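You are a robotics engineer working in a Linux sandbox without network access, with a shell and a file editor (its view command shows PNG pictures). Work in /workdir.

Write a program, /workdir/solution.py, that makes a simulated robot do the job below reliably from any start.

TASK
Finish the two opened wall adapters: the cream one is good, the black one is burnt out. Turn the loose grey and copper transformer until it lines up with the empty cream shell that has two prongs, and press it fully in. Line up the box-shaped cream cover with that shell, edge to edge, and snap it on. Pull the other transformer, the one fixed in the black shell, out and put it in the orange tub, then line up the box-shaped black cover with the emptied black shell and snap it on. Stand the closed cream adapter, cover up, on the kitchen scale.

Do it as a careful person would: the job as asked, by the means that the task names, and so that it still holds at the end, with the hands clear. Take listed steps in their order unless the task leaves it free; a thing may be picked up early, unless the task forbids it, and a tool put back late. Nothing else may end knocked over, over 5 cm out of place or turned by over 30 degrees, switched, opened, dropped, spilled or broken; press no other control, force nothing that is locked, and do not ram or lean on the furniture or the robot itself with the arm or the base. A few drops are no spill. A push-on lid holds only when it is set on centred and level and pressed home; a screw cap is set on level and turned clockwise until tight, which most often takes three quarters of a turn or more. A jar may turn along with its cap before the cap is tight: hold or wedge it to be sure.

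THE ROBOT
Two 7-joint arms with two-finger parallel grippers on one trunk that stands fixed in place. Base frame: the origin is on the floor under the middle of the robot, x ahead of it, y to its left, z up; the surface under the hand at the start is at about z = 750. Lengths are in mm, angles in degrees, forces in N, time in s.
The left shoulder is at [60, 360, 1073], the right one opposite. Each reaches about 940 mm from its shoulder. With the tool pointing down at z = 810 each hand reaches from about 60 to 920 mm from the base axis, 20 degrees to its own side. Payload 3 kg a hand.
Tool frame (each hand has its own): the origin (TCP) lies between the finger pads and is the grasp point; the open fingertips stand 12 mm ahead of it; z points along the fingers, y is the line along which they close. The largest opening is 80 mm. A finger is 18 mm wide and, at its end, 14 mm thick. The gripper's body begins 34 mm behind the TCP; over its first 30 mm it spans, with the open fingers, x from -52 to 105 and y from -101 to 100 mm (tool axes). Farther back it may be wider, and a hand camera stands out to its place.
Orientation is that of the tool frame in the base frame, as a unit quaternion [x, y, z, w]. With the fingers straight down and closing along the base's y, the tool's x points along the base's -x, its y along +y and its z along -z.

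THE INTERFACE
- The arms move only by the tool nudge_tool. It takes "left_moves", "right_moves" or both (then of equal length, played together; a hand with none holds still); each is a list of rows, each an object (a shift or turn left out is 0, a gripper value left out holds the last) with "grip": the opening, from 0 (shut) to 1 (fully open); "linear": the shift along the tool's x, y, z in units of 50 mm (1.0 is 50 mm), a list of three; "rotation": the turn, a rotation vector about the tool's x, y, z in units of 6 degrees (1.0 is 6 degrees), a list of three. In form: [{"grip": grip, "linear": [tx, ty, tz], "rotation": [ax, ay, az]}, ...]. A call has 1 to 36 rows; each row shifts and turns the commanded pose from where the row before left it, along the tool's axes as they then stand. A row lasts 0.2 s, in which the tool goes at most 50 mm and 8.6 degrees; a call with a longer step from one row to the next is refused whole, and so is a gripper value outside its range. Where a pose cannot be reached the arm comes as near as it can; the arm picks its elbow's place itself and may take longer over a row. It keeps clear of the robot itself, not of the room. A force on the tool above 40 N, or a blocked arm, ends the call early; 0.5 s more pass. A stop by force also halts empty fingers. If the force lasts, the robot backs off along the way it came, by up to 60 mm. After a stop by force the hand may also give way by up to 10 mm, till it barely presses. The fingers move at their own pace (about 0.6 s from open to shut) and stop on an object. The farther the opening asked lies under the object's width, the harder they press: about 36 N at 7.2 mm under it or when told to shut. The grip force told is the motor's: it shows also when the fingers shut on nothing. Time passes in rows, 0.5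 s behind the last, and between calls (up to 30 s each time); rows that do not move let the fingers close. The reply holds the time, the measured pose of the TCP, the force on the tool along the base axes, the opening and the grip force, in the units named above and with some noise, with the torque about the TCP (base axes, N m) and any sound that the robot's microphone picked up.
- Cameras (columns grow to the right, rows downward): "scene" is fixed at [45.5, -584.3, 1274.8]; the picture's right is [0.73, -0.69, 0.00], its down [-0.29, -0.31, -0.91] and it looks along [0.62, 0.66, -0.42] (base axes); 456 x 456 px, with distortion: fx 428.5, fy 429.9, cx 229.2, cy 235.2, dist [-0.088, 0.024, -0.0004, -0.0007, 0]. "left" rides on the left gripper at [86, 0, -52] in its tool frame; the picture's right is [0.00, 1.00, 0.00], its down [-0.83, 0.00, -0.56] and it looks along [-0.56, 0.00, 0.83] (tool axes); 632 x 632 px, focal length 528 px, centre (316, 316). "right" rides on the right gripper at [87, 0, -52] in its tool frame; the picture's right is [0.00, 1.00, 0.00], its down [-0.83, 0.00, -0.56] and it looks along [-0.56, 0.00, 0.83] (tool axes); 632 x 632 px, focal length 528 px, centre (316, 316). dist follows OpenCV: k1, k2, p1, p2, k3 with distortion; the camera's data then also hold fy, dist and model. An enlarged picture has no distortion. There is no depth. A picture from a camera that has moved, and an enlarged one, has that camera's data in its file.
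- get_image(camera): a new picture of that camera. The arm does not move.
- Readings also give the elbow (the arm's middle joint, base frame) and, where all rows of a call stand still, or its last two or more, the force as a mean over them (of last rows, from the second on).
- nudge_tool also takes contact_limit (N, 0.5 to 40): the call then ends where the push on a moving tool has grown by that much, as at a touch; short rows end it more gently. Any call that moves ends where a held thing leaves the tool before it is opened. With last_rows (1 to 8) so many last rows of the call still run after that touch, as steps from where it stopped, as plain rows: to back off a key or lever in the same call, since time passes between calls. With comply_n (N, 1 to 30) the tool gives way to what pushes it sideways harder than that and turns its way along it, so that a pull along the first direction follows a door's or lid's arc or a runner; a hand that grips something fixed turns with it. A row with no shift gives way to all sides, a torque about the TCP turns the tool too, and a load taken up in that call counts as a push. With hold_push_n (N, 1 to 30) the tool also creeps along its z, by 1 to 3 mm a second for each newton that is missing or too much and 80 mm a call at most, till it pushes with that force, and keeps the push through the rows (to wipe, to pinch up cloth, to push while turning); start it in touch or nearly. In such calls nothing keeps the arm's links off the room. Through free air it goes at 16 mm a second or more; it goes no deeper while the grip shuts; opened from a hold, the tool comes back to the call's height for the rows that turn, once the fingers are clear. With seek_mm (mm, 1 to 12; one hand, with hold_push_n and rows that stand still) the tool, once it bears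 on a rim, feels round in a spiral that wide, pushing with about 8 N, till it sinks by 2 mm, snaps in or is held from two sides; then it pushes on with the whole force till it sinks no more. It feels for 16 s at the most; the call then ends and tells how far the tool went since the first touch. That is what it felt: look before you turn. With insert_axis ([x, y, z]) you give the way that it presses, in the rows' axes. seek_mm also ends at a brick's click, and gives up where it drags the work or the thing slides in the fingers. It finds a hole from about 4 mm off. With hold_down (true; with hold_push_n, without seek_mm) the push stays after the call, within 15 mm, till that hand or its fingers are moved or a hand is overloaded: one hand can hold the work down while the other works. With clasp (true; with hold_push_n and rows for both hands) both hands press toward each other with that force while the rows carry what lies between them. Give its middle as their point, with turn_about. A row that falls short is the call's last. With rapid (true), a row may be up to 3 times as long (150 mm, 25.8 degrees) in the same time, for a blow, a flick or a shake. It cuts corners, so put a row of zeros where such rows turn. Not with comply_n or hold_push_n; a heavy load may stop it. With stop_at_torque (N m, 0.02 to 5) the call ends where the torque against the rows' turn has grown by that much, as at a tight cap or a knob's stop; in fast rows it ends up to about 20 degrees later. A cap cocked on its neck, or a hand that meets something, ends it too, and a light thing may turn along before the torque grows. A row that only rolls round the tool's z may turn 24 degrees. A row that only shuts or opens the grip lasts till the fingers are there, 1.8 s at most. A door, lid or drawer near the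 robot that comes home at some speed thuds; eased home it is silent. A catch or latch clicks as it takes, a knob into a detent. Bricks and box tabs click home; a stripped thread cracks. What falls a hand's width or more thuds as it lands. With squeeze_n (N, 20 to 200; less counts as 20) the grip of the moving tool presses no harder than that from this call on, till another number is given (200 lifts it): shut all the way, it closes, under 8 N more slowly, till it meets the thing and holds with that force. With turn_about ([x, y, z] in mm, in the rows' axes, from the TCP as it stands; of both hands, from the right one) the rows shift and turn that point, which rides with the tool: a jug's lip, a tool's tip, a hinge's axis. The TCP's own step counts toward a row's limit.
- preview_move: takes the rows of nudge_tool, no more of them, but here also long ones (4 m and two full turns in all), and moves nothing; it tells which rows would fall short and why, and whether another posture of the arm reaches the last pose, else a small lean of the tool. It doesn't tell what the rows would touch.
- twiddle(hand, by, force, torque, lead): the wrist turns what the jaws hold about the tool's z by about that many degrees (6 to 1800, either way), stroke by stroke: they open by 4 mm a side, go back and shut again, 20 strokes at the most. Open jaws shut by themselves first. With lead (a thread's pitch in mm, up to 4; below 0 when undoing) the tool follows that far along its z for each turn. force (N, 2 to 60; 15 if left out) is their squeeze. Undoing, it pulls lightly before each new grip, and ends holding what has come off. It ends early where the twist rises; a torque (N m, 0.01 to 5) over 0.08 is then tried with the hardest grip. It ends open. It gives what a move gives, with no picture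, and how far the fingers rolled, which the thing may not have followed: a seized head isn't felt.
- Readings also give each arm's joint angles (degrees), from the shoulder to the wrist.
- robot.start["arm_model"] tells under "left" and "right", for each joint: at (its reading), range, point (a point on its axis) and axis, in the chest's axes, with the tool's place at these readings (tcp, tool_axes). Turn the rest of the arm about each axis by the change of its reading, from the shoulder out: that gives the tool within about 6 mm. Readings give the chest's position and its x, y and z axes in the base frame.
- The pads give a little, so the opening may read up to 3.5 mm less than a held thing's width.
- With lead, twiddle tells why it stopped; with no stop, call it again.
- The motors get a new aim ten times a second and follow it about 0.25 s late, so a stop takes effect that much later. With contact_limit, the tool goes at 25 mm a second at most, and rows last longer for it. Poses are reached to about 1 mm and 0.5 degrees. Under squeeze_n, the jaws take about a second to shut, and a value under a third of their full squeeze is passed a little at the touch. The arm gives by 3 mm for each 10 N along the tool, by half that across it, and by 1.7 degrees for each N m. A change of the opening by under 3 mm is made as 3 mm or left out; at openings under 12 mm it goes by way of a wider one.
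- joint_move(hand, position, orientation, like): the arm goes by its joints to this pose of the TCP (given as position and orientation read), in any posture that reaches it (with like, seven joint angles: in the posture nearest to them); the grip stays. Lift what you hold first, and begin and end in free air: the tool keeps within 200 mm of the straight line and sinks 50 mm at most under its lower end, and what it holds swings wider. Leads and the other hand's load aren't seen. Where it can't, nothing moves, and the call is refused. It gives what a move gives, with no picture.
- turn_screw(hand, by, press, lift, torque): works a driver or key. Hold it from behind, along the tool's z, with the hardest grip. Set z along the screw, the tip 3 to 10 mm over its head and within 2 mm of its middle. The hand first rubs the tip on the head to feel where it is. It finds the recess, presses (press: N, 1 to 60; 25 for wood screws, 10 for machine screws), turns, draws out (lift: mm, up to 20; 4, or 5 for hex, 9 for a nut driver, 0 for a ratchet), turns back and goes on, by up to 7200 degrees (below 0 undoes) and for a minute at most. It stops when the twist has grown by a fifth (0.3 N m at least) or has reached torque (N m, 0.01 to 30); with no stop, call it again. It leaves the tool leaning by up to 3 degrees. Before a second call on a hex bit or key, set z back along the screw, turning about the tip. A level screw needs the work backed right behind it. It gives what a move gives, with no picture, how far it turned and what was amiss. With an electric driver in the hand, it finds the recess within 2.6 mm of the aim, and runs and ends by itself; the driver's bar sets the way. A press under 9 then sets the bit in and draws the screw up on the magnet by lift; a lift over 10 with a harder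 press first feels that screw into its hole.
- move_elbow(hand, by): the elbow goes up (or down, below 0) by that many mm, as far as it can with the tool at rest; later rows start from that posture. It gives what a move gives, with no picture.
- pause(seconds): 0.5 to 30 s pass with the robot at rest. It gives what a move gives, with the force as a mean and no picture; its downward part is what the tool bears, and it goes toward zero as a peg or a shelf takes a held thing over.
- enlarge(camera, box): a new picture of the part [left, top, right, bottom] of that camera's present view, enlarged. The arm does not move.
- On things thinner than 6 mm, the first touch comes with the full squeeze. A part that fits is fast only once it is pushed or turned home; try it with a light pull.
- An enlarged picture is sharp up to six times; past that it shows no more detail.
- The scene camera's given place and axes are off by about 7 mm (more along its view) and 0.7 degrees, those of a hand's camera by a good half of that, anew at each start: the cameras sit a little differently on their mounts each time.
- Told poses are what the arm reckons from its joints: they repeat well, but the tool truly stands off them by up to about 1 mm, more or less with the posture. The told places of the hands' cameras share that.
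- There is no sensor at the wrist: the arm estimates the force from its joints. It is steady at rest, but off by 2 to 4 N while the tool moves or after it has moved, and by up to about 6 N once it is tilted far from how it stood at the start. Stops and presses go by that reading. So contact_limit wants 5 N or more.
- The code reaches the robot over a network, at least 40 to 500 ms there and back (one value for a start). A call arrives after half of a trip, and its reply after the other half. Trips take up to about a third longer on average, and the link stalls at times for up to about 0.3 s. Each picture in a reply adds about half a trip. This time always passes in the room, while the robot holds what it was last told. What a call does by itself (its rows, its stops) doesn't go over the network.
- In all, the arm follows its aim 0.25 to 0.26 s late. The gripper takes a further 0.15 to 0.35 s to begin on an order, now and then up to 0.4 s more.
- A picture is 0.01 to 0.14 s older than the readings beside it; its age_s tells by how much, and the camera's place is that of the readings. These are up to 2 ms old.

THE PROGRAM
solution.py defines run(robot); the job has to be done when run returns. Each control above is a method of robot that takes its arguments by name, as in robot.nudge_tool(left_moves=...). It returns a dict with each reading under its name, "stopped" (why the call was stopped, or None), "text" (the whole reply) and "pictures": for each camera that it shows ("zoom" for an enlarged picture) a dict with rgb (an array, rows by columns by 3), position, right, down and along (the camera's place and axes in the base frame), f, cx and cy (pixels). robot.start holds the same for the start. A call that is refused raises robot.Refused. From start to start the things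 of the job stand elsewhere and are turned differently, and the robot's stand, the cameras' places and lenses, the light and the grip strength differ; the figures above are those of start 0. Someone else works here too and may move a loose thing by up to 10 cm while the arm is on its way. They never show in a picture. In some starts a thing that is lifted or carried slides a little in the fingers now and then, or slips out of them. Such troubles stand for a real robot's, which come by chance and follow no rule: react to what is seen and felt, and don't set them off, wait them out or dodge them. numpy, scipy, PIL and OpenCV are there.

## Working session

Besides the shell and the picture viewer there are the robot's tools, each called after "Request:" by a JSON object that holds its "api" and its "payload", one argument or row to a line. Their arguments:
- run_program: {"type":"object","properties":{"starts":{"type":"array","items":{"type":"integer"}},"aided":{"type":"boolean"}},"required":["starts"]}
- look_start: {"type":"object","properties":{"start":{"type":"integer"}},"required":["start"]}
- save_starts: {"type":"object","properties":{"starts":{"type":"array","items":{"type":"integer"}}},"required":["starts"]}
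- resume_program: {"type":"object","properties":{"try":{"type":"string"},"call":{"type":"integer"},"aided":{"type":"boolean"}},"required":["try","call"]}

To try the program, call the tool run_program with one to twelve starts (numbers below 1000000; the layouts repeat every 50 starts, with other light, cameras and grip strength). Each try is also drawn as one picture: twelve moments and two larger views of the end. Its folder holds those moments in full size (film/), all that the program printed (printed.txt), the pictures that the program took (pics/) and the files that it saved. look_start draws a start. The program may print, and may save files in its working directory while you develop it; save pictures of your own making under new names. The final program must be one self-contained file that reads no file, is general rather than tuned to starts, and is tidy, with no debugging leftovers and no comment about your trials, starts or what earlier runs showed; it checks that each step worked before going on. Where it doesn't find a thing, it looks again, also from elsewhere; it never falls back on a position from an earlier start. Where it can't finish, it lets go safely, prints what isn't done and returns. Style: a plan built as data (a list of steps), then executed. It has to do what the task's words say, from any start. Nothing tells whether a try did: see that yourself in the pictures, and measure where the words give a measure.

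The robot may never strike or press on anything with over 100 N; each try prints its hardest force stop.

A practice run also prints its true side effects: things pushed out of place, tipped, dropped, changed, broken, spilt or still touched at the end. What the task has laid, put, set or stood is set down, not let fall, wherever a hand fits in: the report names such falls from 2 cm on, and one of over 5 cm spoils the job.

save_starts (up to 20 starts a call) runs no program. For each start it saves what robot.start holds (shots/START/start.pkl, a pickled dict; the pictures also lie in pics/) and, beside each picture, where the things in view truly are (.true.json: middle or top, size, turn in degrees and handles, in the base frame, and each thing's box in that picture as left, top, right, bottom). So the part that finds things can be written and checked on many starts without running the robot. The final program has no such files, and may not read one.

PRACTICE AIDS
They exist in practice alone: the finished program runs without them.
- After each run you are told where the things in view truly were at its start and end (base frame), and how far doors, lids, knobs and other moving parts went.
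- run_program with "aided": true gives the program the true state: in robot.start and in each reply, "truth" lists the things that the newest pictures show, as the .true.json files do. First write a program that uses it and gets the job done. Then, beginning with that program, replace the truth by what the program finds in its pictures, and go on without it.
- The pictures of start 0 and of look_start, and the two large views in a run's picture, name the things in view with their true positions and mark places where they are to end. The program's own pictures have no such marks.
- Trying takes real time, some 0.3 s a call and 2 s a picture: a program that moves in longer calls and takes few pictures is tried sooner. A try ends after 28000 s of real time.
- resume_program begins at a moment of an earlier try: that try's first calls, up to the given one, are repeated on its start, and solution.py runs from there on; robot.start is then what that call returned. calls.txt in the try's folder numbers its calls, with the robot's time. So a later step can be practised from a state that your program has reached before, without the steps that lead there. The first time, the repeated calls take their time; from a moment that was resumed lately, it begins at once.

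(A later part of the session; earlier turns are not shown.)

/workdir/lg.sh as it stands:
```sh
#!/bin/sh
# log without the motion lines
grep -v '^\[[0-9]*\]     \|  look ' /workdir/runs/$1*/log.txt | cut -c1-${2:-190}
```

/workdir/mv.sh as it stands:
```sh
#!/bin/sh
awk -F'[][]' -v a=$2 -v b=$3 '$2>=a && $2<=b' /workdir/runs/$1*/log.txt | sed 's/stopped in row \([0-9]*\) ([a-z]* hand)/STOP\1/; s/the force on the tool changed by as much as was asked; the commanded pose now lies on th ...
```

Request:
{"api": "run_program", "payload": {
  "starts": [4,6,9,10,12,14,16,19,26,32,33,39],
  "aided": true
}}

```text
start 4: the program ran to its end; ended at 455 s after 277 calls; force stops 0; side effects: none; picture: runs/026_start4/film.png
truly, at the start (base frame, mm): adapter transformer middle [567.0, -129.0, 769.0], turned -101.0 degrees; cream adapter shell top [429.0, -200.0, 753.0], turned -97.0 degrees; wall adapter middle [436.0, -193.0, 761.0], turned -97.0 degrees; adapter transformer middle [558.0, 73.0, 772.0], turned -90.0 degrees; copper tub middle [728.0, 298.0, 782.0], turned -94.0 degrees; wall adapter middle [557.0, 78.0, 761.0], turned -90.0 degrees; kitchen scale pan top [788.0, 100.0, 768.0], turned -90.0 degrees; adapter cover middle [570.0, -320.0, 765.0], turned -90.0 degrees; adapter cover middle [550.0, 220.0, 765.0], turned -90.0 degrees; bundled power cord middle [718.0, -102.0, 763.0], turned -90.0 degrees; gold cable connector middle [823.0, -322.0, 756.0], turned -167.0 degrees; antenna cable end middle [860.0, -305.0, 761.0]; small copper coil middle [771.0, 324.0, 760.0], turned -96.0 degrees; antenna lead middle [907.0, -296.0, 774.0]; kitchen scale tare button middle [684.0, 45.0, 769.0], slid to -0.0 (shut 0.0, open 2.0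); coiled antenna cable middle [907.0, -270.0, 762.0], turned -90.0 degrees
truly, at the end (base frame, mm): cream adapter shell top [788.0, 99.0, 771.0], turned -60.0 degrees; wall adapter middle [790.0, 109.0, 779.0], turned -60.0 degrees; adapter transformer middle [704.0, 306.0, 773.0], turned -3.0 degrees; copper tub middle [728.0, 298.0, 782.0], turned -94.0 degrees; wall adapter middle [556.0, 78.0, 761.0], turned -90.0 degrees
truly, parts that move: kitchen scale tare button slides from 0 (shut) to 2 (open) mm: -0 at the start, -0 to -0 on the way, -0 at the end
Trouble (pull the transformer out of the black shell): the open black adapter slipped out of the fingers.
All steps are done.
calls 277 pics 60 robot s 455.3 real s 636

start 6: the program ran to its end; ended at 441 s after 264 calls; force stops 1, the hardest at 58 N; side effects: none; picture: runs/026_start6/film.png
truly, at the start (base frame, mm): adapter transformer middle [791.0, -183.0, 769.0], turned 112.0 degrees; cream adapter shell top [482.0, -150.0, 753.0], turned 18.0 degrees; wall adapter middle [472.0, -146.0, 761.0], turned 18.0 degrees; adapter transformer middle [608.0, 123.0, 772.0], turned -90.0 degrees; copper tub middle [831.0, 333.0, 782.0], turned 90.0 degrees; wall adapter middle [607.0, 128.0, 761.0], turned -90.0 degrees; kitchen scale pan top [838.0, 150.0, 768.0], turned -90.0 degrees; adapter cover middle [620.0, -270.0, 765.0], turned -90.0 degrees; adapter cover middle [600.0, 270.0, 765.0], turned -90.0 degrees; bundled power cord middle [768.0, -53.0, 763.0], turned -90.0 degrees
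truly, at the end (base frame, mm): cream adapter shell top [836.0, 150.0, 771.0], turned 61.0 degrees; wall adapter middle [827.0, 146.0, 779.0], turned 61.0 degrees; adapter transformer middle [807.0, 369.0, 773.0], turned 1.0 degrees; copper tub middle [831.0, 333.0, 782.0], turned 90.0 degrees; wall adapter middle [607.0, 129.0, 761.0], turned -90.0 degrees; kitchen scale pan top [838.0, 150.0, 768.0], turned -90.0 degrees
truly, parts that move: kitchen scale tare button slides from 0 (shut) to 2 (open) mm: -0 at the start, -0 to -0 on the way, -0 at the end
All steps are done.
calls 264 pics 56 robot s 440.7 real s 607

start 9: the program ran to its end; ended at 667 s after 349 calls; force stops 0; side effects: none; picture: runs/026_start9/film.png
truly, at the start (base frame, mm): adapter transformer middle [445.0, -20.0, 769.0], turned 157.0 degrees; cream adapter shell top [750.0, -390.0, 753.0], turned -100.0 degrees; wall adapter middle [758.0, -383.0, 761.0], turned -100.0 degrees; adapter transformer middle [608.0, 23.0, 772.0], turned -90.0 degrees; copper tub middle [830.0, 260.0, 782.0], turned -88.0 degrees; wall adapter middle [607.0, 28.0, 761.0], turned -90.0 degrees; kitchen scale pan top [838.0, 50.0, 768.0], turned -90.0 degrees; adapter cover middle [620.0, -370.0, 765.0], turned -90.0 degrees; adapter cover middle [600.0, 170.0, 765.0], turned -90.0 degrees; bundled power cord middle [768.0, -153.0, 763.0], turned -90.0 degrees; kitchen scale tare button middle [734.0, -5.0, 769.0], slid to -0.0 (shut 0.0, open 2.0)
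truly, at the end (base frame, mm): cream adapter shell top [835.0, 40.0, 771.0], turned -106.0 degrees; wall adapter middle [843.0, 46.0, 779.0], turned -106.0 degrees; adapter transformer middle [804.0, 265.0, 773.0], turned 2.0 degrees; copper tub middle [830.0, 260.0, 782.0], turned -88.0 degrees; wall adapter middle [606.0, 29.0, 761.0], turned -90.0 degrees; kitchen scale pan top [838.0, 50.0, 768.0], turned -90.0 degrees
truly, parts that move: kitchen scale tare button slides from 0 (shut) to 2 (open) mm: -0 at the start, -0 to -0 on the way, -0 at the end
Trouble (press the loose transformer into the cream shell): the loose transformer slipped out of the fingers.
Trouble (stand the cream adapter on the scale): the left hand did not get where it was sent (out of reach).
Trouble (stand the cream adapter on the scale): the cream adapter slipped out of the fingers.
Trouble (stand the cream adapter on the scale): no way was found to get the cream adapter to its place.
Trouble (stand the cream adapter on the scale): no way was found to get the cream adapter to its place.
Trouble (stand the cream adapter on the scale): no way was found to get the cream adapter to its place.
Trouble (stand the cream adapter on the scale): no way was found to get the cream adapter to its place.
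Trouble (stand the cream adapter on the scale): no way was found to get the cream adapter to its place.
Not done: stand the cream adapter on the scale; take the hands away.
calls 349 pics 76 robot s 667.0 real s 862

start 10: the program ran to its end; ended at 462 s after 271 calls; force stops 1, the hardest at 64 N; side effects: none; picture: runs/026_start10/film.png
truly, at the start (base frame, mm): adapter transformer middle [570.0, -69.0, 769.0], turned -112.0 degrees; cream adapter shell top [380.0, -40.0, 753.0], turned -55.0 degrees; wall adapter middle [381.0, -30.0, 761.0], turned -55.0 degrees; adapter transformer middle [508.0, 73.0, 772.0], turned -90.0 degrees; copper tub middle [730.0, 310.0, 782.0], turned -88.0 degrees; wall adapter middle [507.0, 78.0, 761.0], turned -90.0 degrees; kitchen scale pan top [738.0, 100.0, 768.0], turned -90.0 degrees; adapter cover middle [500.0, 220.0, 765.0], turned -90.0 degrees; bundled power cord middle [668.0, -102.0, 763.0], turned -90.0 degrees; cord strain relief middle [819.0, -47.0, 818.0], turned -81.0 degrees; adapter cover middle [520.0, -320.0, 765.0], turned -90.0 degrees; power lead middle [764.0, -51.0, 767.0]; inner power wire middle [856.0, -50.0, 820.0]; gold cable connector middle [773.0, -322.0, 756.0], turned -167.0 degrees; kitchen scale tare button middle [634.0, 45.0, 769.0], slid to -0.0 (shut 0.0, open 2.0); antenna cable end middle [810.0, -305.0, 761.0]
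truly, at the end (base frame, mm): cream adapter shell top [738.0, 100.0, 771.0], turned -30.0 degrees; wall adapter middle [734.0, 109.0, 779.0], turned -30.0 degrees; adapter transformer middle [706.0, 316.0, 773.0], turned 2.0 degrees; copper tub middle [730.0, 310.0, 782.0], turned -88.0 degrees; wall adapter middle [507.0, 79.0, 761.0], turned -90.0 degrees; kitchen scale pan top [738.0, 100.0, 768.0], turned -90.0 degrees; boards tub middle [734.0, 500.0, 782.0], turned -92.0 degrees
truly, parts that move: kitchen scale tare button slides from 0 (shut) to 2 (open) mm: -0 at the start, -0 to -0 on the way, -0 at the end
Trouble (snap the black cover on): the black cover could not be brought to its place.
Trouble (snap the black cover on): the fingers did not get hold of the black cover.
All steps are done.
calls 271 pics 60 robot s 461.9 real s 662

start 12: the program ran to its end; ended at 765 s after 511 calls; force stops 0; side effects: none; picture: runs/026_start12/film.png
truly, at the start (base frame, mm): adapter transformer middle [578.0, -234.0, 769.0], turned -31.0 degrees; cream adapter shell top [537.0, -491.0, 753.0], turned 172.0 degrees; wall adapter middle [544.0, -499.0, 761.0], turned 172.0 degrees; adapter transformer middle [558.0, 23.0, 772.0], turned -90.0 degrees; copper tub middle [780.0, 260.0, 782.0], turned -88.0 degrees; wall adapter middle [557.0, 28.0, 761.0], turned -90.0 degrees; kitchen scale pan top [788.0, 50.0, 768.0], turned -90.0 degrees; adapter cover middle [570.0, -370.0, 765.0], turned -90.0 degrees; adapter cover middle [550.0, 170.0, 765.0], turned -90.0 degrees; kitchen scale tare button middle [684.0, -5.0, 769.0], slid to -0.0 (shut 0.0, open 2.0); kitchen scale middle [770.0, 50.0, 759.0], turned -90.0 degrees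; small copper coil middle [820.0, 290.0, 760.0], turned -90.0 degrees; bundled power cord middle [718.0, -152.0, 763.0], turned -90.0 degrees
truly, at the end (base frame, mm): adapter transformer middle [539.0, -499.0, 773.0], turned 172.0 degrees; cream adapter shell top [537.0, -491.0, 753.0], turned 173.0 degrees; wall adapter middle [544.0, -498.0, 761.0], turned 173.0 degrees; adapter transformer middle [755.0, 266.0, 773.0], turned 2.0 degrees; copper tub middle [780.0, 260.0, 782.0], turned -88.0 degrees; wall adapter middle [556.0, 29.0, 761.0], turned -90.0 degrees; kitchen scale pan top [788.0, 50.0, 768.0], turned -90.0 degrees
truly, parts that move: kitchen scale tare button slides from 0 (shut) to 2 (open) mm: -0 at the start, -0 to -0 on the way, -0 at the end
Trouble (press the loose transformer into the cream shell): the loose transformer slipped out of the fingers.
Trouble (stand the cream adapter on the scale): the cream adapter does not come to rest at the right height.
Trouble (stand the cream adapter on the scale): the cream adapter slipped out of the fingers.
Trouble (stand the cream adapter on the scale): the cream adapter does not come to rest at the right height.
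Trouble (stand the cream adapter on the scale): the cream adapter does not come to rest at the right height.
Trouble (stand the cream adapter on the scale): the cream adapter slipped out of the fingers.
Trouble (stand the cream adapter on the scale): the cream adapter slipped out of the fingers.
Trouble (stand the cream adapter on the scale): the cream adapter does not come to rest at the right height.
Not done: stand the cream adapter on the scale; take the hands away.
calls 511 pics 109 robot s 764.9 real s 1022

start 14: the program ran to its end; ended at 374 s after 264 calls; force stops 0; side effects: none; picture: runs/026_start14/film.png
truly, at the start (base frame, mm): adapter transformer middle [451.0, 6.0, 769.0], turned -154.0 degrees; cream adapter shell top [567.0, -21.0, 753.0], turned 174.0 degrees; wall adapter middle [574.0, -28.0, 761.0], turned 174.0 degrees; adapter transformer middle [558.0, 123.0, 772.0], turned -90.0 degrees; copper tub middle [780.0, 360.0, 782.0], turned -88.0 degrees; wall adapter middle [557.0, 128.0, 761.0], turned -90.0 degrees; kitchen scale pan top [788.0, 150.0, 768.0], turned -90.0 degrees; adapter cover middle [550.0, 270.0, 765.0], turned -90.0 degrees; adapter cover middle [570.0, -270.0, 765.0], turned -90.0 degrees; small copper coil middle [820.0, 390.0, 760.0], turned -90.0 degrees; boards tub middle [784.0, 550.0, 782.0], turned -92.0 degrees; bundled power cord middle [718.0, -52.0, 763.0], turned -90.0 degrees; small circuit board middle [820.0, 550.0, 761.0], turned -78.0 degrees; kitchen scale tare button middle [684.0, 95.0, 769.0], slid to -0.0 (shut 0.0, open 2.0); kitchen scale middle [770.0, 150.0, 759.0], turned -90.0 degrees
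truly, at the end (base frame, mm): cream adapter shell top [786.0, 149.0, 771.0], turned -165.0 degrees; wall adapter middle [796.0, 145.0, 779.0], turned -165.0 degrees; adapter transformer middle [755.0, 365.0, 773.0], turned 2.0 degrees; copper tub middle [780.0, 360.0, 782.0], turned -88.0 degrees; wall adapter middle [557.0, 128.0, 761.0], turned -89.0 degrees; kitchen scale pan top [788.0, 150.0, 768.0], turned -90.0 degrees
truly, parts that move: kitchen scale tare button slides from 0 (shut) to 2 (open) mm: -0 at the start, -0 to -0 on the way, -0 at the end
All steps are done.
calls 264 pics 57 robot s 374.4 real s 558

start 16: the program ran to its end; ended at 134 s after 60 calls; force stops 0; side effects: none; picture: runs/026_start16/film.png
truly, at the start (base frame, mm): adapter transformer middle [253.0, -213.0, 769.0], turned -80.0 degrees; cream adapter shell top [312.0, -77.0, 753.0], turned 11.0 degrees; wall adapter middle [303.0, -72.0, 761.0], turned 11.0 degrees; adapter transformer middle [408.0, 73.0, 772.0], turned -90.0 degrees; copper tub middle [630.0, 310.0, 782.0], turned -88.0 degrees; wall adapter middle [407.0, 78.0, 761.0], turned -90.0 degrees; kitchen scale pan top [638.0, 100.0, 768.0], turned -90.0 degrees; bundled power cord middle [568.0, -102.0, 763.0], turned -90.0 degrees; adapter cover middle [420.0, -320.0, 765.0], turned -90.0 degrees; small copper coil middle [670.0, 340.0, 760.0], turned -90.0 degrees; gold cable connector middle [673.0, -322.0, 756.0], turned -167.0 degrees; antenna cable end middle [710.0, -305.0, 761.0]; cord strain relief middle [719.0, -47.0, 818.0], turned -81.0 degrees; kitchen scale middle [620.0, 100.0, 759.0], turned -90.0 degrees; adapter cover middle [400.0, 220.0, 765.0], turned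 -90.0 degrees; antenna lead middle [757.0, -296.0, 774.0]
truly, at the end (base frame, mm): adapter transformer middle [253.0, -213.0, 769.0], turned -80.0 degrees; cream adapter shell top [312.0, -77.0, 753.0], turned 11.0 degrees; wall adapter middle [303.0, -72.0, 761.0], turned 11.0 degrees; adapter transformer middle [408.0, 73.0, 772.0], turned -90.0 degrees; copper tub middle [630.0, 310.0, 782.0], turned -88.0 degrees; wall adapter middle [407.0, 78.0, 761.0], turned -90.0 degrees; kitchen scale pan top [638.0, 100.0, 768.0], turned -90.0 degrees; adapter cover middle [420.0, -320.0, 765.0], turned -90.0 degrees; bundled power cord middle [568.0, -102.0, 763.0], turned -90.0 degrees; boards tub middle [634.0, 500.0, 782.0], turned -92.0 degrees; adapter cover middle [400.0, 220.0, 765.0], turned -90.0 degrees; kitchen scale tare button middle [534.0, 45.0, 769.0], slid to -0.0 (shut 0.0, open 2.0); small circuit board middle [670.0, 500.0, 761.0], turned -78.0 degrees; small copper coil middle [670.0, 340.0, 760.0], turned -90.0 degrees; gold cable connector middle [673.0, -322.0, 756.0], turned -167.0 degrees; power lead middle [664.0, -51.0, 767.0]
truly, parts that move: kitchen scale tare button slides from 0 (shut) to 2 (open) mm: -0 at the start, -0 to -0 on the way, -0 at the end
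Trouble (press the loose transformer into the cream shell): the right hand did not get where it was sent (out of reach).
Trouble (press the loose transformer into the cream shell): the right hand did not get where it was sent (out of reach).
Trouble (press the loose transformer into the cream shell): the right hand did not get where it was sent (out of reach).
Trouble (press the loose transformer into the cream shell): the right hand did not get where it was sent (out of reach).
Trouble (press the loose transformer into the cream shell): the right hand did not get where it was sent (out of reach).
Trouble (press the loose transformer into the cream shell): the right hand did not get where it was sent (out of reach).
Trouble (press the loose transformer into the cream shell): the right hand did not get where it was sent (out of reach).
Trouble (let go): the right hand did not get where it was sent (out of reach).
Not done: press the loose transformer into the cream shell; snap the cream cover on; pull the transformer out of the black shell; put that transformer in the orange tub; snap the black cover on; stand the black adapter as it stood; stand the cream adapter on the scale; take the hands away.
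calls 60 pics 23 robot s 133.4 real s 263

start 19: the program ran to its end; ended at 416 s after 268 calls; force stops 0; side effects: none; picture: runs/026_start19/film.png
truly, at the start (base frame, mm): adapter transformer middle [429.0, 65.0, 769.0], turned -74.0 degrees; cream adapter shell top [696.0, -342.0, 753.0], turned -40.0 degrees; wall adapter middle [694.0, -332.0, 761.0], turned -40.0 degrees; adapter transformer middle [558.0, 73.0, 772.0], turned -90.0 degrees; copper tub middle [780.0, 310.0, 782.0], turned -88.0 degrees; wall adapter middle [557.0, 78.0, 761.0], turned -90.0 degrees; kitchen scale pan top [788.0, 100.0, 768.0], turned -90.0 degrees; adapter cover middle [550.0, 220.0, 765.0], turned -90.0 degrees; kitchen scale tare button middle [684.0, 45.0, 769.0], slid to -0.0 (shut 0.0, open 2.0); kitchen scale middle [770.0, 100.0, 759.0], turned -90.0 degrees; small copper coil middle [820.0, 340.0, 760.0], turned -90.0 degrees; adapter cover middle [570.0, -320.0, 765.0], turned -90.0 degrees; boards tub middle [784.0, 500.0, 782.0], turned -92.0 degrees; cord strain relief middle [869.0, -47.0, 818.0], turned -81.0 degrees; power lead middle [814.0, -51.0, 767.0]; bundled power cord middle [718.0, -102.0, 763.0], turned -90.0 degrees
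truly, at the end (base frame, mm): cream adapter shell top [787.0, 100.0, 771.0], turned -45.0 degrees; wall adapter middle [786.0, 110.0, 779.0], turned -45.0 degrees; adapter transformer middle [755.0, 316.0, 773.0], turned 2.0 degrees; copper tub middle [780.0, 310.0, 782.0], turned -88.0 degrees; wall adapter middle [556.0, 78.0, 761.0], turned -90.0 degrees; kitchen scale pan top [788.0, 100.0, 768.0], turned -90.0 degrees
truly, parts that move: kitchen scale tare button slides from 0 (shut) to 2 (open) mm: -0 at the start, -0 to -0 on the way, -0 at the end
All steps are done.
calls 268 pics 57 robot s 416.0 real s 602

start 26: the program ran to its end; ended at 424 s after 277 calls; force stops 1, the hardest at 45 N; side effects: none; picture: runs/026_start26/film.png
truly, at the start (base frame, mm): adapter transformer middle [360.0, -49.0, 769.0], turned 3.0 degrees; cream adapter shell top [466.0, -210.0, 753.0], turned 22.0 degrees; wall adapter middle [456.0, -207.0, 761.0], turned 22.0 degrees; adapter transformer middle [408.0, 73.0, 772.0], turned -90.0 degrees; copper tub middle [854.0, 410.0, 782.0], turned -179.0 degrees; wall adapter middle [407.0, 78.0, 761.0], turned -90.0 degrees; kitchen scale pan top [638.0, 100.0, 768.0], turned -90.0 degrees; boards tub middle [634.0, 500.0, 782.0], turned -92.0 degrees; small circuit board middle [670.0, 500.0, 761.0], turned -78.0 degrees; kitchen scale middle [620.0, 100.0, 759.0], turned -90.0 degrees; adapter cover middle [400.0, 220.0, 765.0], turned -90.0 degrees; bundled power cord middle [568.0, -102.0, 763.0], turned -90.0 degrees; cord strain relief middle [719.0, -47.0, 818.0], turned -81.0 degrees; slim hard drive middle [844.0, 171.0, 788.0], turned 47.0 degrees; adapter cover middle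 [420.0, -320.0, 765.0], turned -90.0 degrees; inner power wire middle [756.0, -50.0, 820.0]
truly, at the end (base frame, mm): cream adapter shell top [638.0, 101.0, 771.0], turned 45.0 degrees; wall adapter middle [628.0, 100.0, 779.0], turned 45.0 degrees; adapter transformer middle [833.0, 406.0, 773.0], turned 91.0 degrees; copper tub middle [854.0, 410.0, 782.0], turned -179.0 degrees; wall adapter middle [406.0, 79.0, 761.0], turned -89.0 degrees; kitchen scale pan top [638.0, 100.0, 768.0], turned -90.0 degrees; boards tub middle [634.0, 500.0, 782.0], turned -92.0 degrees; wire tub middle [638.0, 690.0, 782.0], turned -89.0 degrees; gold cable connector middle [673.0, -322.0, 756.0], turned -167.0 degrees
truly, parts that move: kitchen scale tare button slides from 0 (shut) to 2 (open) mm: -0 at the start, -0 to -0 on the way, -0 at the end
Trouble (snap the black cover on): the black cover slipped out of the fingers.
All steps are done.
calls 277 pics 60 robot s 423.7 real s 606

start 32: the program ran to its end; ended at 450 s after 265 calls; force stops 0; side effects: none; picture: runs/026_start32/film.png
truly, at the start (base frame, mm): adapter transformer middle [628.0, -147.0, 769.0], turned -3.0 degrees; cream adapter shell top [695.0, -397.0, 753.0], turned 6.0 degrees; wall adapter middle [686.0, -392.0, 761.0], turned 6.0 degrees; adapter transformer middle [558.0, 23.0, 772.0], turned -90.0 degrees; copper tub middle [740.0, 241.0, 782.0], turned -97.0 degrees; wall adapter middle [557.0, 28.0, 761.0], turned -90.0 degrees; kitchen scale pan top [788.0, 50.0, 768.0], turned -90.0 degrees; adapter cover middle [550.0, 170.0, 765.0], turned -90.0 degrees; kitchen scale tare button middle [684.0, -5.0, 769.0], slid to -0.0 (shut 0.0, open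 2.0); kitchen scale middle [770.0, 50.0, 759.0], turned -90.0 degrees; adapter cover middle [570.0, -370.0, 765.0], turned -90.0 degrees; small copper coil middle [784.0, 265.0, 760.0], turned -99.0 degrees; cord strain relief middle [869.0, -97.0, 818.0], turned -81.0 degrees; power lead middle [814.0, -101.0, 767.0]; inner power wire middle [906.0, -100.0, 820.0]; bundled power cord middle [718.0, -152.0, 763.0], turned -90.0 degrees
truly, at the end (base frame, mm): cream adapter shell top [785.0, 51.0, 771.0], turned -45.0 degrees; wall adapter middle [784.0, 61.0, 779.0], turned -45.0 degrees; adapter transformer middle [716.0, 249.0, 773.0], turned -7.0 degrees; copper tub middle [740.0, 241.0, 782.0], turned -97.0 degrees; wall adapter middle [556.0, 29.0, 761.0], turned -90.0 degrees; kitchen scale pan top [788.0, 50.0, 768.0], turned -90.0 degrees
truly, parts that move: kitchen scale tare button slides from 0 (shut) to 2 (open) mm: -0 at the start, -0 to -0 on the way, -0 at the end
All steps are done.
calls 265 pics 56 robot s 450.3 real s 630

start 33: the program ran to its end; ended at 319 s after 194 calls; force stops 3, the hardest at 72 N; side effects: black adapter was pushed out of place; picture: runs/026_start33/film.png
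truly, at the start (base frame, mm): adapter transformer middle [479.0, -17.0, 769.0], turned 60.0 degrees; cream adapter shell top [499.0, -361.0, 753.0], turned 151.0 degrees; wall adapter middle [503.0, -371.0, 761.0], turned 151.0 degrees; adapter transformer middle [608.0, 23.0, 772.0], turned -90.0 degrees; copper tub middle [614.0, 322.0, 782.0], turned -177.0 degrees; wall adapter middle [607.0, 28.0, 761.0], turned -90.0 degrees; kitchen scale pan top [838.0, 50.0, 768.0], turned -90.0 degrees; adapter cover middle [600.0, 170.0, 765.0], turned -90.0 degrees; adapter cover middle [620.0, -370.0, 765.0], turned -90.0 degrees; small copper coil middle [645.0, 283.0, 760.0], turned -179.0 degrees; kitchen scale tare button middle [734.0, -5.0, 769.0], slid to -0.0 (shut 0.0, open 2.0); kitchen scale middle [820.0, 50.0, 759.0], turned -90.0 degrees
truly, at the end (base frame, mm): cream adapter shell top [498.0, -361.0, 753.0], turned 151.0 degrees; wall adapter middle [502.0, -370.0, 761.0], turned 151.0 degrees; adapter transformer middle [610.0, 351.0, 773.0], turned 3.0 degrees; copper tub middle [614.0, 322.0, 782.0], turned -177.0 degrees; wall adapter middle [599.0, 31.0, 761.0], turned -39.0 degrees; kitchen scale pan top [838.0, 50.0, 768.0], turned -90.0 degrees; adapter cover middle [498.0, -361.0, 787.0], turned 151.0 degrees; small copper coil middle [645.0, 282.0, 760.0], turned -179.0 degrees
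truly, parts that move: kitchen scale tare button slides from 0 (shut) to 2 (open) mm: -0 at the start, -0 to -0 on the way, -0 at the end
Trouble (snap the black cover on): the fingers cannot get round the black cover.
Trouble (snap the black cover on): the fingers cannot get round the black cover.
Trouble (snap the black cover on): the fingers cannot get round the black cover.
Trouble (snap the black cover on): the fingers cannot get round the black cover.
Trouble (snap the black cover on): the fingers cannot get round the black cover.
Trouble (snap the black cover on): the fingers cannot get round the black cover.
Trouble (snap the black cover on): the fingers cannot get round the black cover.
Not done: snap the black cover on; stand the black adapter as it stood; stand the cream adapter on the scale; take the hands away.
calls 194 pics 43 robot s 318.6 real s 481

start 39: the program ran to its end; ended at 429 s after 261 calls; force stops 1, the hardest at 40 N; side effects: none; picture: runs/026_start39/film.png
truly, at the start (base frame, mm): adapter transformer middle [492.0, -149.0, 769.0], turned -168.0 degrees; cream adapter shell top [371.0, -223.0, 753.0], turned 13.0 degrees; wall adapter middle [362.0, -219.0, 761.0], turned 13.0 degrees; adapter transformer middle [458.0, 123.0, 772.0], turned -90.0 degrees; copper tub middle [612.0, 338.0, 782.0], turned 93.0 degrees; wall adapter middle [457.0, 128.0, 761.0], turned -90.0 degrees; kitchen scale pan top [688.0, 150.0, 768.0], turned -90.0 degrees; adapter cover middle [470.0, -270.0, 765.0], turned -90.0 degrees; small copper coil middle [572.0, 307.0, 760.0], turned 91.0 degrees; kitchen scale middle [670.0, 150.0, 759.0], turned -90.0 degrees; bundled power cord middle [618.0, -52.0, 763.0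], turned -90.0 degrees; gold cable connector middle [723.0, -272.0, 756.0], turned -167.0 degrees; antenna cable end middle [760.0, -255.0, 761.0]; kitchen scale tare button middle [584.0, 95.0, 769.0], slid to -0.0 (shut 0.0, open 2.0); adapter cover middle [450.0, 270.0, 765.0], turned -90.0 degrees; antenna lead middle [807.0, -246.0, 774.0]
truly, at the end (base frame, mm): cream adapter shell top [653.0, 150.0, 771.0], turned -16.0 degrees; wall adapter middle [647.0, 158.0, 779.0], turned -16.0 degrees; adapter transformer middle [631.0, 346.0, 773.0], turned 3.0 degrees; copper tub middle [612.0, 338.0, 782.0], turned 93.0 degrees; wall adapter middle [456.0, 128.0, 761.0], turned -90.0 degrees; kitchen scale pan top [688.0, 150.0, 768.0], turned -90.0 degrees; small copper coil middle [572.0, 307.0, 760.0], turned 91.0 degrees; boards tub middle [684.0, 550.0, 782.0], turned -92.0 degrees; adapter cover middle [450.0, 120.0, 787.0], turned -90.0 degrees
truly, parts that move: kitchen scale tare button slides from 0 (shut) to 2 (open) mm: -0 at the start, -0 to -0 on the way, -0 at the end
All steps are done.
calls 261 pics 56 robot s 428.6 real s 603
```

```bash
cd /workdir && for s in 6 10 26 33 39; do echo == $s; grep -B3 "passed its limit" runs/026_start$s/log.txt | sed 's/stopped in row \([0-9]*\) ([a-z]* hand)/STOP\1/; s/the force on the tool passed its limit/LIMIT/; s/(the readings are from.*//; s/the force on the tool changed by.*/touch/' | cut -c1-150; done; echo; ./mv.sh 026_start16 47 54 330
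```

```text
== 6
[74]     r 1 30 (484.3 -149.4 804.4 y17.2 l0.3) F [-0.6, -2.3, 14.0] w 0.0 j7 3.7 
[75]     r 1 30 (484.5 -149.4 804.4 y17.2 l0.2) F [-1.9, -1.5, 16.9] w 0.0 j7 3.5 
[76]     r 1 30 (484.4 -149.6 804.1 y17.2 l0.2) F [-1.7, -0.8, 21.3] w 0.0 j7 3.3 ['heard: snap']
[77]     r 7  (483.4 -150.5 804.1 y17.2 l0.2) F [1.5, 2.1, -1.6] w 0.0 j7 3.4 ['STOP2: LIMIT at 58 N 
== 10
[76]     r 1 30 (380.8 -38.9 804.3 y34.6 l0.5) F [1.1, -1.5, 21.8] w 0.0 j7 17.1 
[77]     r 1 30 (380.9 -38.8 804.3 y34.6 l0.4) F [0.3, -2.1, 27.2] w 0.0 j7 17.1 
[78]     r 1 30 (381.2 -38.8 803.9 y34.6 l0.4) F [-1.4, -0.6, 29.6] w 0.0 j7 17.0 ['heard: snap']
[79]     r 7  (379.6 -40.0 803.9 y34.4 l0.1) F [0.6, -0.4, 2.2] w 0.0 j7 16.9 ['STOP3: LIMIT at 64 N 
== 26
[73]     r 1 30 (465.8 -209.8 804.8 y111.9 l0.3) F [0.5, -0.3, 9.6] w 0.0 j7 -91.8 
[74]     r 1 30 (465.9 -209.7 804.7 y111.9 l0.3) F [-0.8, -0.9, 14.7] w 0.0 j7 -91.7 
[75]     r 1 30 (465.7 -209.7 803.7 y111.9 l0.4) F [-0.9, 1.0, 18.5] w 0.0 j7 -91.9 ['heard: snap']
[76]     r 7  (464.2 -210.1 804.0 y111.9 l0.1) F [1.6, -1.3, -0.6] w 1.8 j7 -91.7 ['STOP2: LIMIT at 45 N 
== 33
[50]   REC v023 loose transformer True (486.5 -18.5 750.0 y60.3 l0.0) moved 1.8 0.0 ERR(-0.5 0.8 0.0 y0.3) tilt0 0.89/0.9 0.71/0.9 0.1s
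[51]     r 1  (486.8 -18.8 824.5 y-29.5 l0.4) F [-0.8, -0.9, 0.1] w 58.1 j7 70.9 
[52]     r 1 8 (486.7 -17.6 788.7 y-29.9 l0.2) F [-0.5, -2.5, 0.5] w 58.1 j7 71.2 
[53]     r 1  (486.4 -18.2 789.3 y-29.9 l0.1) F [0.7, -0.9, 0.3] w 43.6 j7 71.3 ['STOP1: LIMIT at 40 N 
--
[75]     r 1 30 (500.0 -360.4 804.3 y61.0 l0.6) F [-2.0, -0.2, 16.8] w 0.0 j7 -57.1 
[76]     r 1 30 (500.0 -360.4 804.3 y61.0 l0.6) F [-0.8, -0.7, 20.7] w 0.0 j7 -56.9 
[77]     r 1 30 (500.0 -360.0 803.8 y61.0 l0.5) F [-2.3, -0.2, 24.9] w 0.0 j7 -56.7 ['heard: snap']
[78]     r 7  (498.7 -360.3 805.9 y61.0 l0.0) F [0.5, -0.9, 0.7] w 9.9 j7 -56.6 ['STOP3: LIMIT at 72 N 
[79]     r 7  (499.2 -359.9 803.8 y61.0 l0.2) F [-0.1, -1.0, -0.6] w 0.0 j7 -56.7 ['STOP1: LIMIT at 40 N 
== 39
[71]     r 1 30 (370.7 -221.7 804.7 y13.1 l0.3) F [1.1, 2.5, 3.6] w 0.0 j7 3.5 
[72]     r 1 30 (370.7 -221.3 804.6 y13.1 l0.2) F [1.3, -0.6, 5.3] w 0.0 j7 4.1 
[73]     r 1 30 (370.2 -221.5 803.8 y13.1 l0.3) F [-1.0, -1.9, 0.5] w 0.0 j7 3.7 ['heard: snap', "STOP1: touch
[74]     r 1 30 (369.8 -221.3 803.7 y13.1 l0.3) F [0.4, 0.5, 1.0] w 0.0 j7 4.1 ['STOP1: LIMIT at 40 N 

[47]   look right v022
[47]   CAL 6 [ 1.4 -2.4 -6.6] [ 0.01 -0.37  0.11] (419.5 -319.8 750.0 y-90.1 l0.0) misfit 0.24
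[47] STEP map the bench t 111.5 cpu 31
[47] STEP press the loose transformer into the cream shell t 111.5 cpu 33
[48]     r 23  (292.6 -246.2 870.4 y56.9 l5.7) F [0.8, -0.7, 1.2] w 79.9 j7 7.8 ["right hand out of reach, approached as far as the arm can: row 17 (row 17: the arm would meet the robot's body; short by 4.0 mm and 4.0 degrees)"]
[48] PRINT Trouble (press the loose transformer into the cream shell): the right hand did not get where it was sent (out of reach).
[49]     r 7  (261.2 -213.9 851.4 y10.2 l15.0) F [1.9, -0.6, 0.9] w 79.9 j7 44.5 
[50]     r 1  (261.2 -213.9 851.3 y10.2 l15.0) F [1.8, -0.7, 0.9] w 58.0 j7 44.5 
[51]   look right v023
[51]   REC v023 loose transformer True (245.1 -216.7 750.0 y-80.2 l0.0) moved 0.5 0.2 ERR(-0.7 -0.5 0.0 y-0.2) tilt0 0.86/0.9 0.70/0.9 0.1s
[52]     r 1  (254.7 -215.6 823.2 y9.6 l15.1) F [-0.8, -1.1, 1.0] w 58.0 j7 41.7 
[53]     r 1 8 (249.0 -215.9 806.3 y9.8 l15.0) F [1.2, -0.3, 1.8] w 58.0 j7 42.8 ["right hand out of reach, approached as far as the arm can: row 1 (row 1: the arm would meet the robot's body; short by 18.0 mm and 0.0 degrees)"]
[53] PRINT Trouble (press the loose transformer into the cream shell): the right hand did not get where it was sent (out of reach).
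[54]     r 1  (249.4 -216.0 819.8 y9.8 l14.9) F [1.5, -2.3, 1.2] w 58.0 j7 46.4 
```

```bash
cd /workdir && ./lg.sh 026_start9 210 | sed -n '/STEP stand the cream/,$p' | head -32; echo; ./lg.sh 026_start12 170 | sed -n '/STEP stand the cream/,$p' | head -16
```

```text
[268] STEP stand the cream adapter on the scale t 465.8 cpu 53
[271]   REC v056 scale True (818.7 50.9 750.0 y-89.8 l0.0) moved 3.2 0.5 ERR(-0.9 -1.3 0.0 y0.2) tilt0 0.79/1.0 0.74/1.0 0.0s
[275]   REC v057 cream adapter True (749.3 -391.7 750.0 y-99.5 l0.0) moved 0.5 0.1 ERR(0.9 0.2 0.0 y0.5) tilt0 0.90/1.0 0.73/0.9 0.1s
[282]   LOAD v058 cream adapter change [ 0.4 -1.1 -0.2] [-0.6 -0.  -0.2] ERR(0.7 0.1 -0.4 y-0.1) tilt0 0.63/0.7 0.64/0.7 0.41/0.7 0.45/0.8 0.33/0.8 0.26/0.8 0.39/0.9 0.63/0.7 0.12/0.6 0.38/0.7 0.34/0.8 0.08/0.7
[289]   REC v059 cream adapter True (610.6 -190.1 750.0 y-90.0 l0.0) moved 0.6 0.0 ERR(0.1 0.1 0.0 y0.0) tilt0 0.92/1.0 0.76/0.9 0.1s
[293]   REC v060 cream adapter True (609.8 -188.7 750.0 y-90.1 l0.0) moved 1.5 0.2 ERR(-1.3 -0.7 0.0 y-0.1) tilt0 0.88/1.0 0.70/0.9 0.1s
[300]   LOAD v061 cream adapter change [-1.2 -0.8 -0.2] [-0.3 -0.3 -0.1] ERR(-0.3 -1.3 -0.4 y0.2) tilt1 0.73/0.7 0.69/0.7 0.44/0.6 0.40/0.7 0.48/0.8 0.35/0.7 0.49/0.8 0.72/0.7 0.41/0.5 0.56/0.4 0.57/0.8 0.31/0.
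[307]   REC v062 cream adapter True (836.9 51.0 768.0 y-104.8 l0.0) moved 0.2 0.0 ERR(-0.8 -1.0 0.0 y0.2) tilt0 0.87/1.0 0.54/0.9 0.1s
[309] PRINT Trouble (stand the cream adapter on the scale): the left hand did not get where it was sent (out of reach).
[311]   REC v063 scale True (820.9 50.1 750.0 y-90.2 l0.0) moved 2.4 0.4 ERR(-0.1 0.9 0.0 y-0.2) tilt0 0.78/0.8 0.74/0.8 0.1s
[314]   REC v064 cream adapter True (838.0 51.0 768.0 y-104.1 l0.0) moved 1.2 0.7 ERR(-1.1 0.1 0.0 y0.9) tilt0 0.81/1.0 0.71/1.0 0.1s
[320] PRINT Trouble (stand the cream adapter on the scale): the cream adapter slipped out of the fingers.
[325]   ANY [65, 66] cream adapter True (879.1 9.0 820.1 y90.0 l0.1) side 5 lean 180 propped False TRUE [] mid [879.2   9.  794. ] 0.69/0.9 0.69/0.9 0.68/0.9 0.68/0.9 0.68/0.9 flat ['0.66/0.9'] 9.0s
[327]   ANY [67] cream adapter False (879.1 9.0 820.1 y90.0 l0.1) side 5 lean 180 propped False TRUE [] mid [879.2   9.  794. ] 0.58/0.9 0.58/0.9 0.57/0.9 0.57/0.9 0.56/1.0 flat ['0.46/0.9'] 4.0s
[346]   ANY [68, 69, 70, 71, 72, 73, 74, 75] cream adapter True (834.5 39.8 768.0 y-106.4 l0.0) side 0 lean 0 propped False ERR(0.3 0.0 0.0 y-0.4) tilt0 0.90/0.9 0.88/1.0 0.82/0.9 0.77/0.9 0.77/0.9 flat ['0.88/
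[348]   ANY [76] cream adapter True (872.4 13.9 802.2 y-89.9 l0.1) side 5 lean 180 propped True TRUE [] mid [872.5  13.9 776.1] 0.63/0.9 0.62/0.9 0.62/0.9 0.61/1.0 0.59/1.0 flat ['0.12/0.8'] 4.5s
[348] PRINT Trouble (stand the cream adapter on the scale): no way was found to get the cream adapter to its place.
[348] PRINT Trouble (stand the cream adapter on the scale): no way was found to get the cream adapter to its place.
[348] PRINT Trouble (stand the cream adapter on the scale): no way was found to get the cream adapter to its place.
[348] PRINT Trouble (stand the cream adapter on the scale): no way was found to get the cream adapter to its place.
[348] PRINT Trouble (stand the cream adapter on the scale): no way was found to get the cream adapter to its place.
[349] PRINT Not done: stand the cream adapter on the scale; take the hands away.

[255] STEP stand the cream adapter on the scale t 380.5 cpu 56
[258]   REC v056 scale True (768.9 49.2 750.0 y-90.0 l0.0) moved 0.8 0.2 ERR(0.8 -1.1 0.0 y0.0) tilt0 0.79/1.0 0.75/1.0 0.0s
[262]   REC v057 cream adapter True (537.9 -489.9 750.0 y172.9 l0.0) moved 0.1 0.3 ERR(-1.0 -0.8 0.0 y-0.1) tilt0 0.81/0.9 0.62/1.0 0.1s
[269]   LOAD v058 cream adapter change [-0.  0.  0.] [ 0. -0. -0.] ERR(-29.3 235.2 57.0 y-134.4) tilt0 0.33/0.7 0.34/0.7 0.23/0.6 0.52/0.5 0.13/0.9 0.02/0.8 0.25/0.9 0.35
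[276]   LOAD v059 cream adapter change [ 0. -0.  0.] [-0. -0.  0.] ERR(-28.2 237.0 56.8 y-135.0) tilt0 0.34/0.8 0.34/0.8 0.06/0.7 0.48/0.5 0.17/0.9 0.07/0.9 0.40/0.8 0.34
[283]   LOAD v060 cream adapter change [-0.  0.  0.] [ 0. -0. -0.] ERR(-27.6 237.8 56.5 y-135.1) tilt0 0.34/0.8 0.32/0.8 0.13/0.7 0.55/0.5 0.17/0.9 0.04/0.9 0.41/0.8 0.35
[288] PRINT Trouble (stand the cream adapter on the scale): the cream adapter does not come to rest at the right height.
[292]   LOAD v061 cream adapter change [0. 0. 0.] [ 0. -0.  0.] ERR(151.5 30.7 38.0 y-150.3) tilt0 0.51/0.8 0.50/0.8 0.52/0.7 0.63/0.5 0.53/0.9 0.46/0.9 0.50/0.8 0.51/0.7
[299]   LOAD v062 cream adapter change [0.7 4.2 2.9] [22.7 -0.3  0.5] TRUE [([580.0, -131.0, 821.0], 120.0, 0)] mid [ 584.9 -127.1  815.1] 0.52/0.8 0.50/0.8 0.51/0.7 0.66
[301]   LOAD v063 cream adapter change [ -0.5  -4.4 -10.5] [-14.7   0.4   0.4] TRUE [([577.0, -137.0, 817.0], 149.0, 23)] mid [ 579.5 -131.7  802.3] 0.42/0.5 0.53/0.4 0.6
[304] PRINT Trouble (stand the cream adapter on the scale): the cream adapter slipped out of the fingers.
[309]   REC v064 black adapter True (550.0 22.0 750.0 y-90.0 l0.5) moved 2.9 0.6 ERR(-1.0 0.5 0.0 y-0.0) tilt0 0.80/0.9 0.63/0.8 0.1s
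[309]   ANY [64, 65] cream adapter True (578.9 -130.9 730.0 y149.4 l0.9) side 0 lean 1 propped True ERR(151.9 29.4 -20.0 y-120.6) tilt0 0.90/0.9 0.87/0.9 0.84/0.9 0.80/0.
[311]   ANY [66] cream adapter True (585.3 -116.5 750.3 y-34.8 l18.8) side 0 lean 19 propped True TRUE [([579.0, -130.0, 765.0], 149.0, 0)] mid [ 585.  -124.9  775. ] 0.6
[314]   REC v067 cream adapter False (585.3 -116.5 750.3 y-34.8 l18.8) moved 0.0 0.0 TRUE [([579.0, -130.0, 765.0], 149.0, 0)] mid [ 585.  -124.9  775. ] 0.41/1.0 0.43/0.
[317]   REC v068 cream adapter True (581.0 -117.7 746.2 y148.1 l15.4) moved 6.0 177.6 TRUE [([579.0, -130.0, 765.0], 149.0, 0)] mid [ 580.4 -124.6  771.3] 0.61/0.9 0.79/0
```

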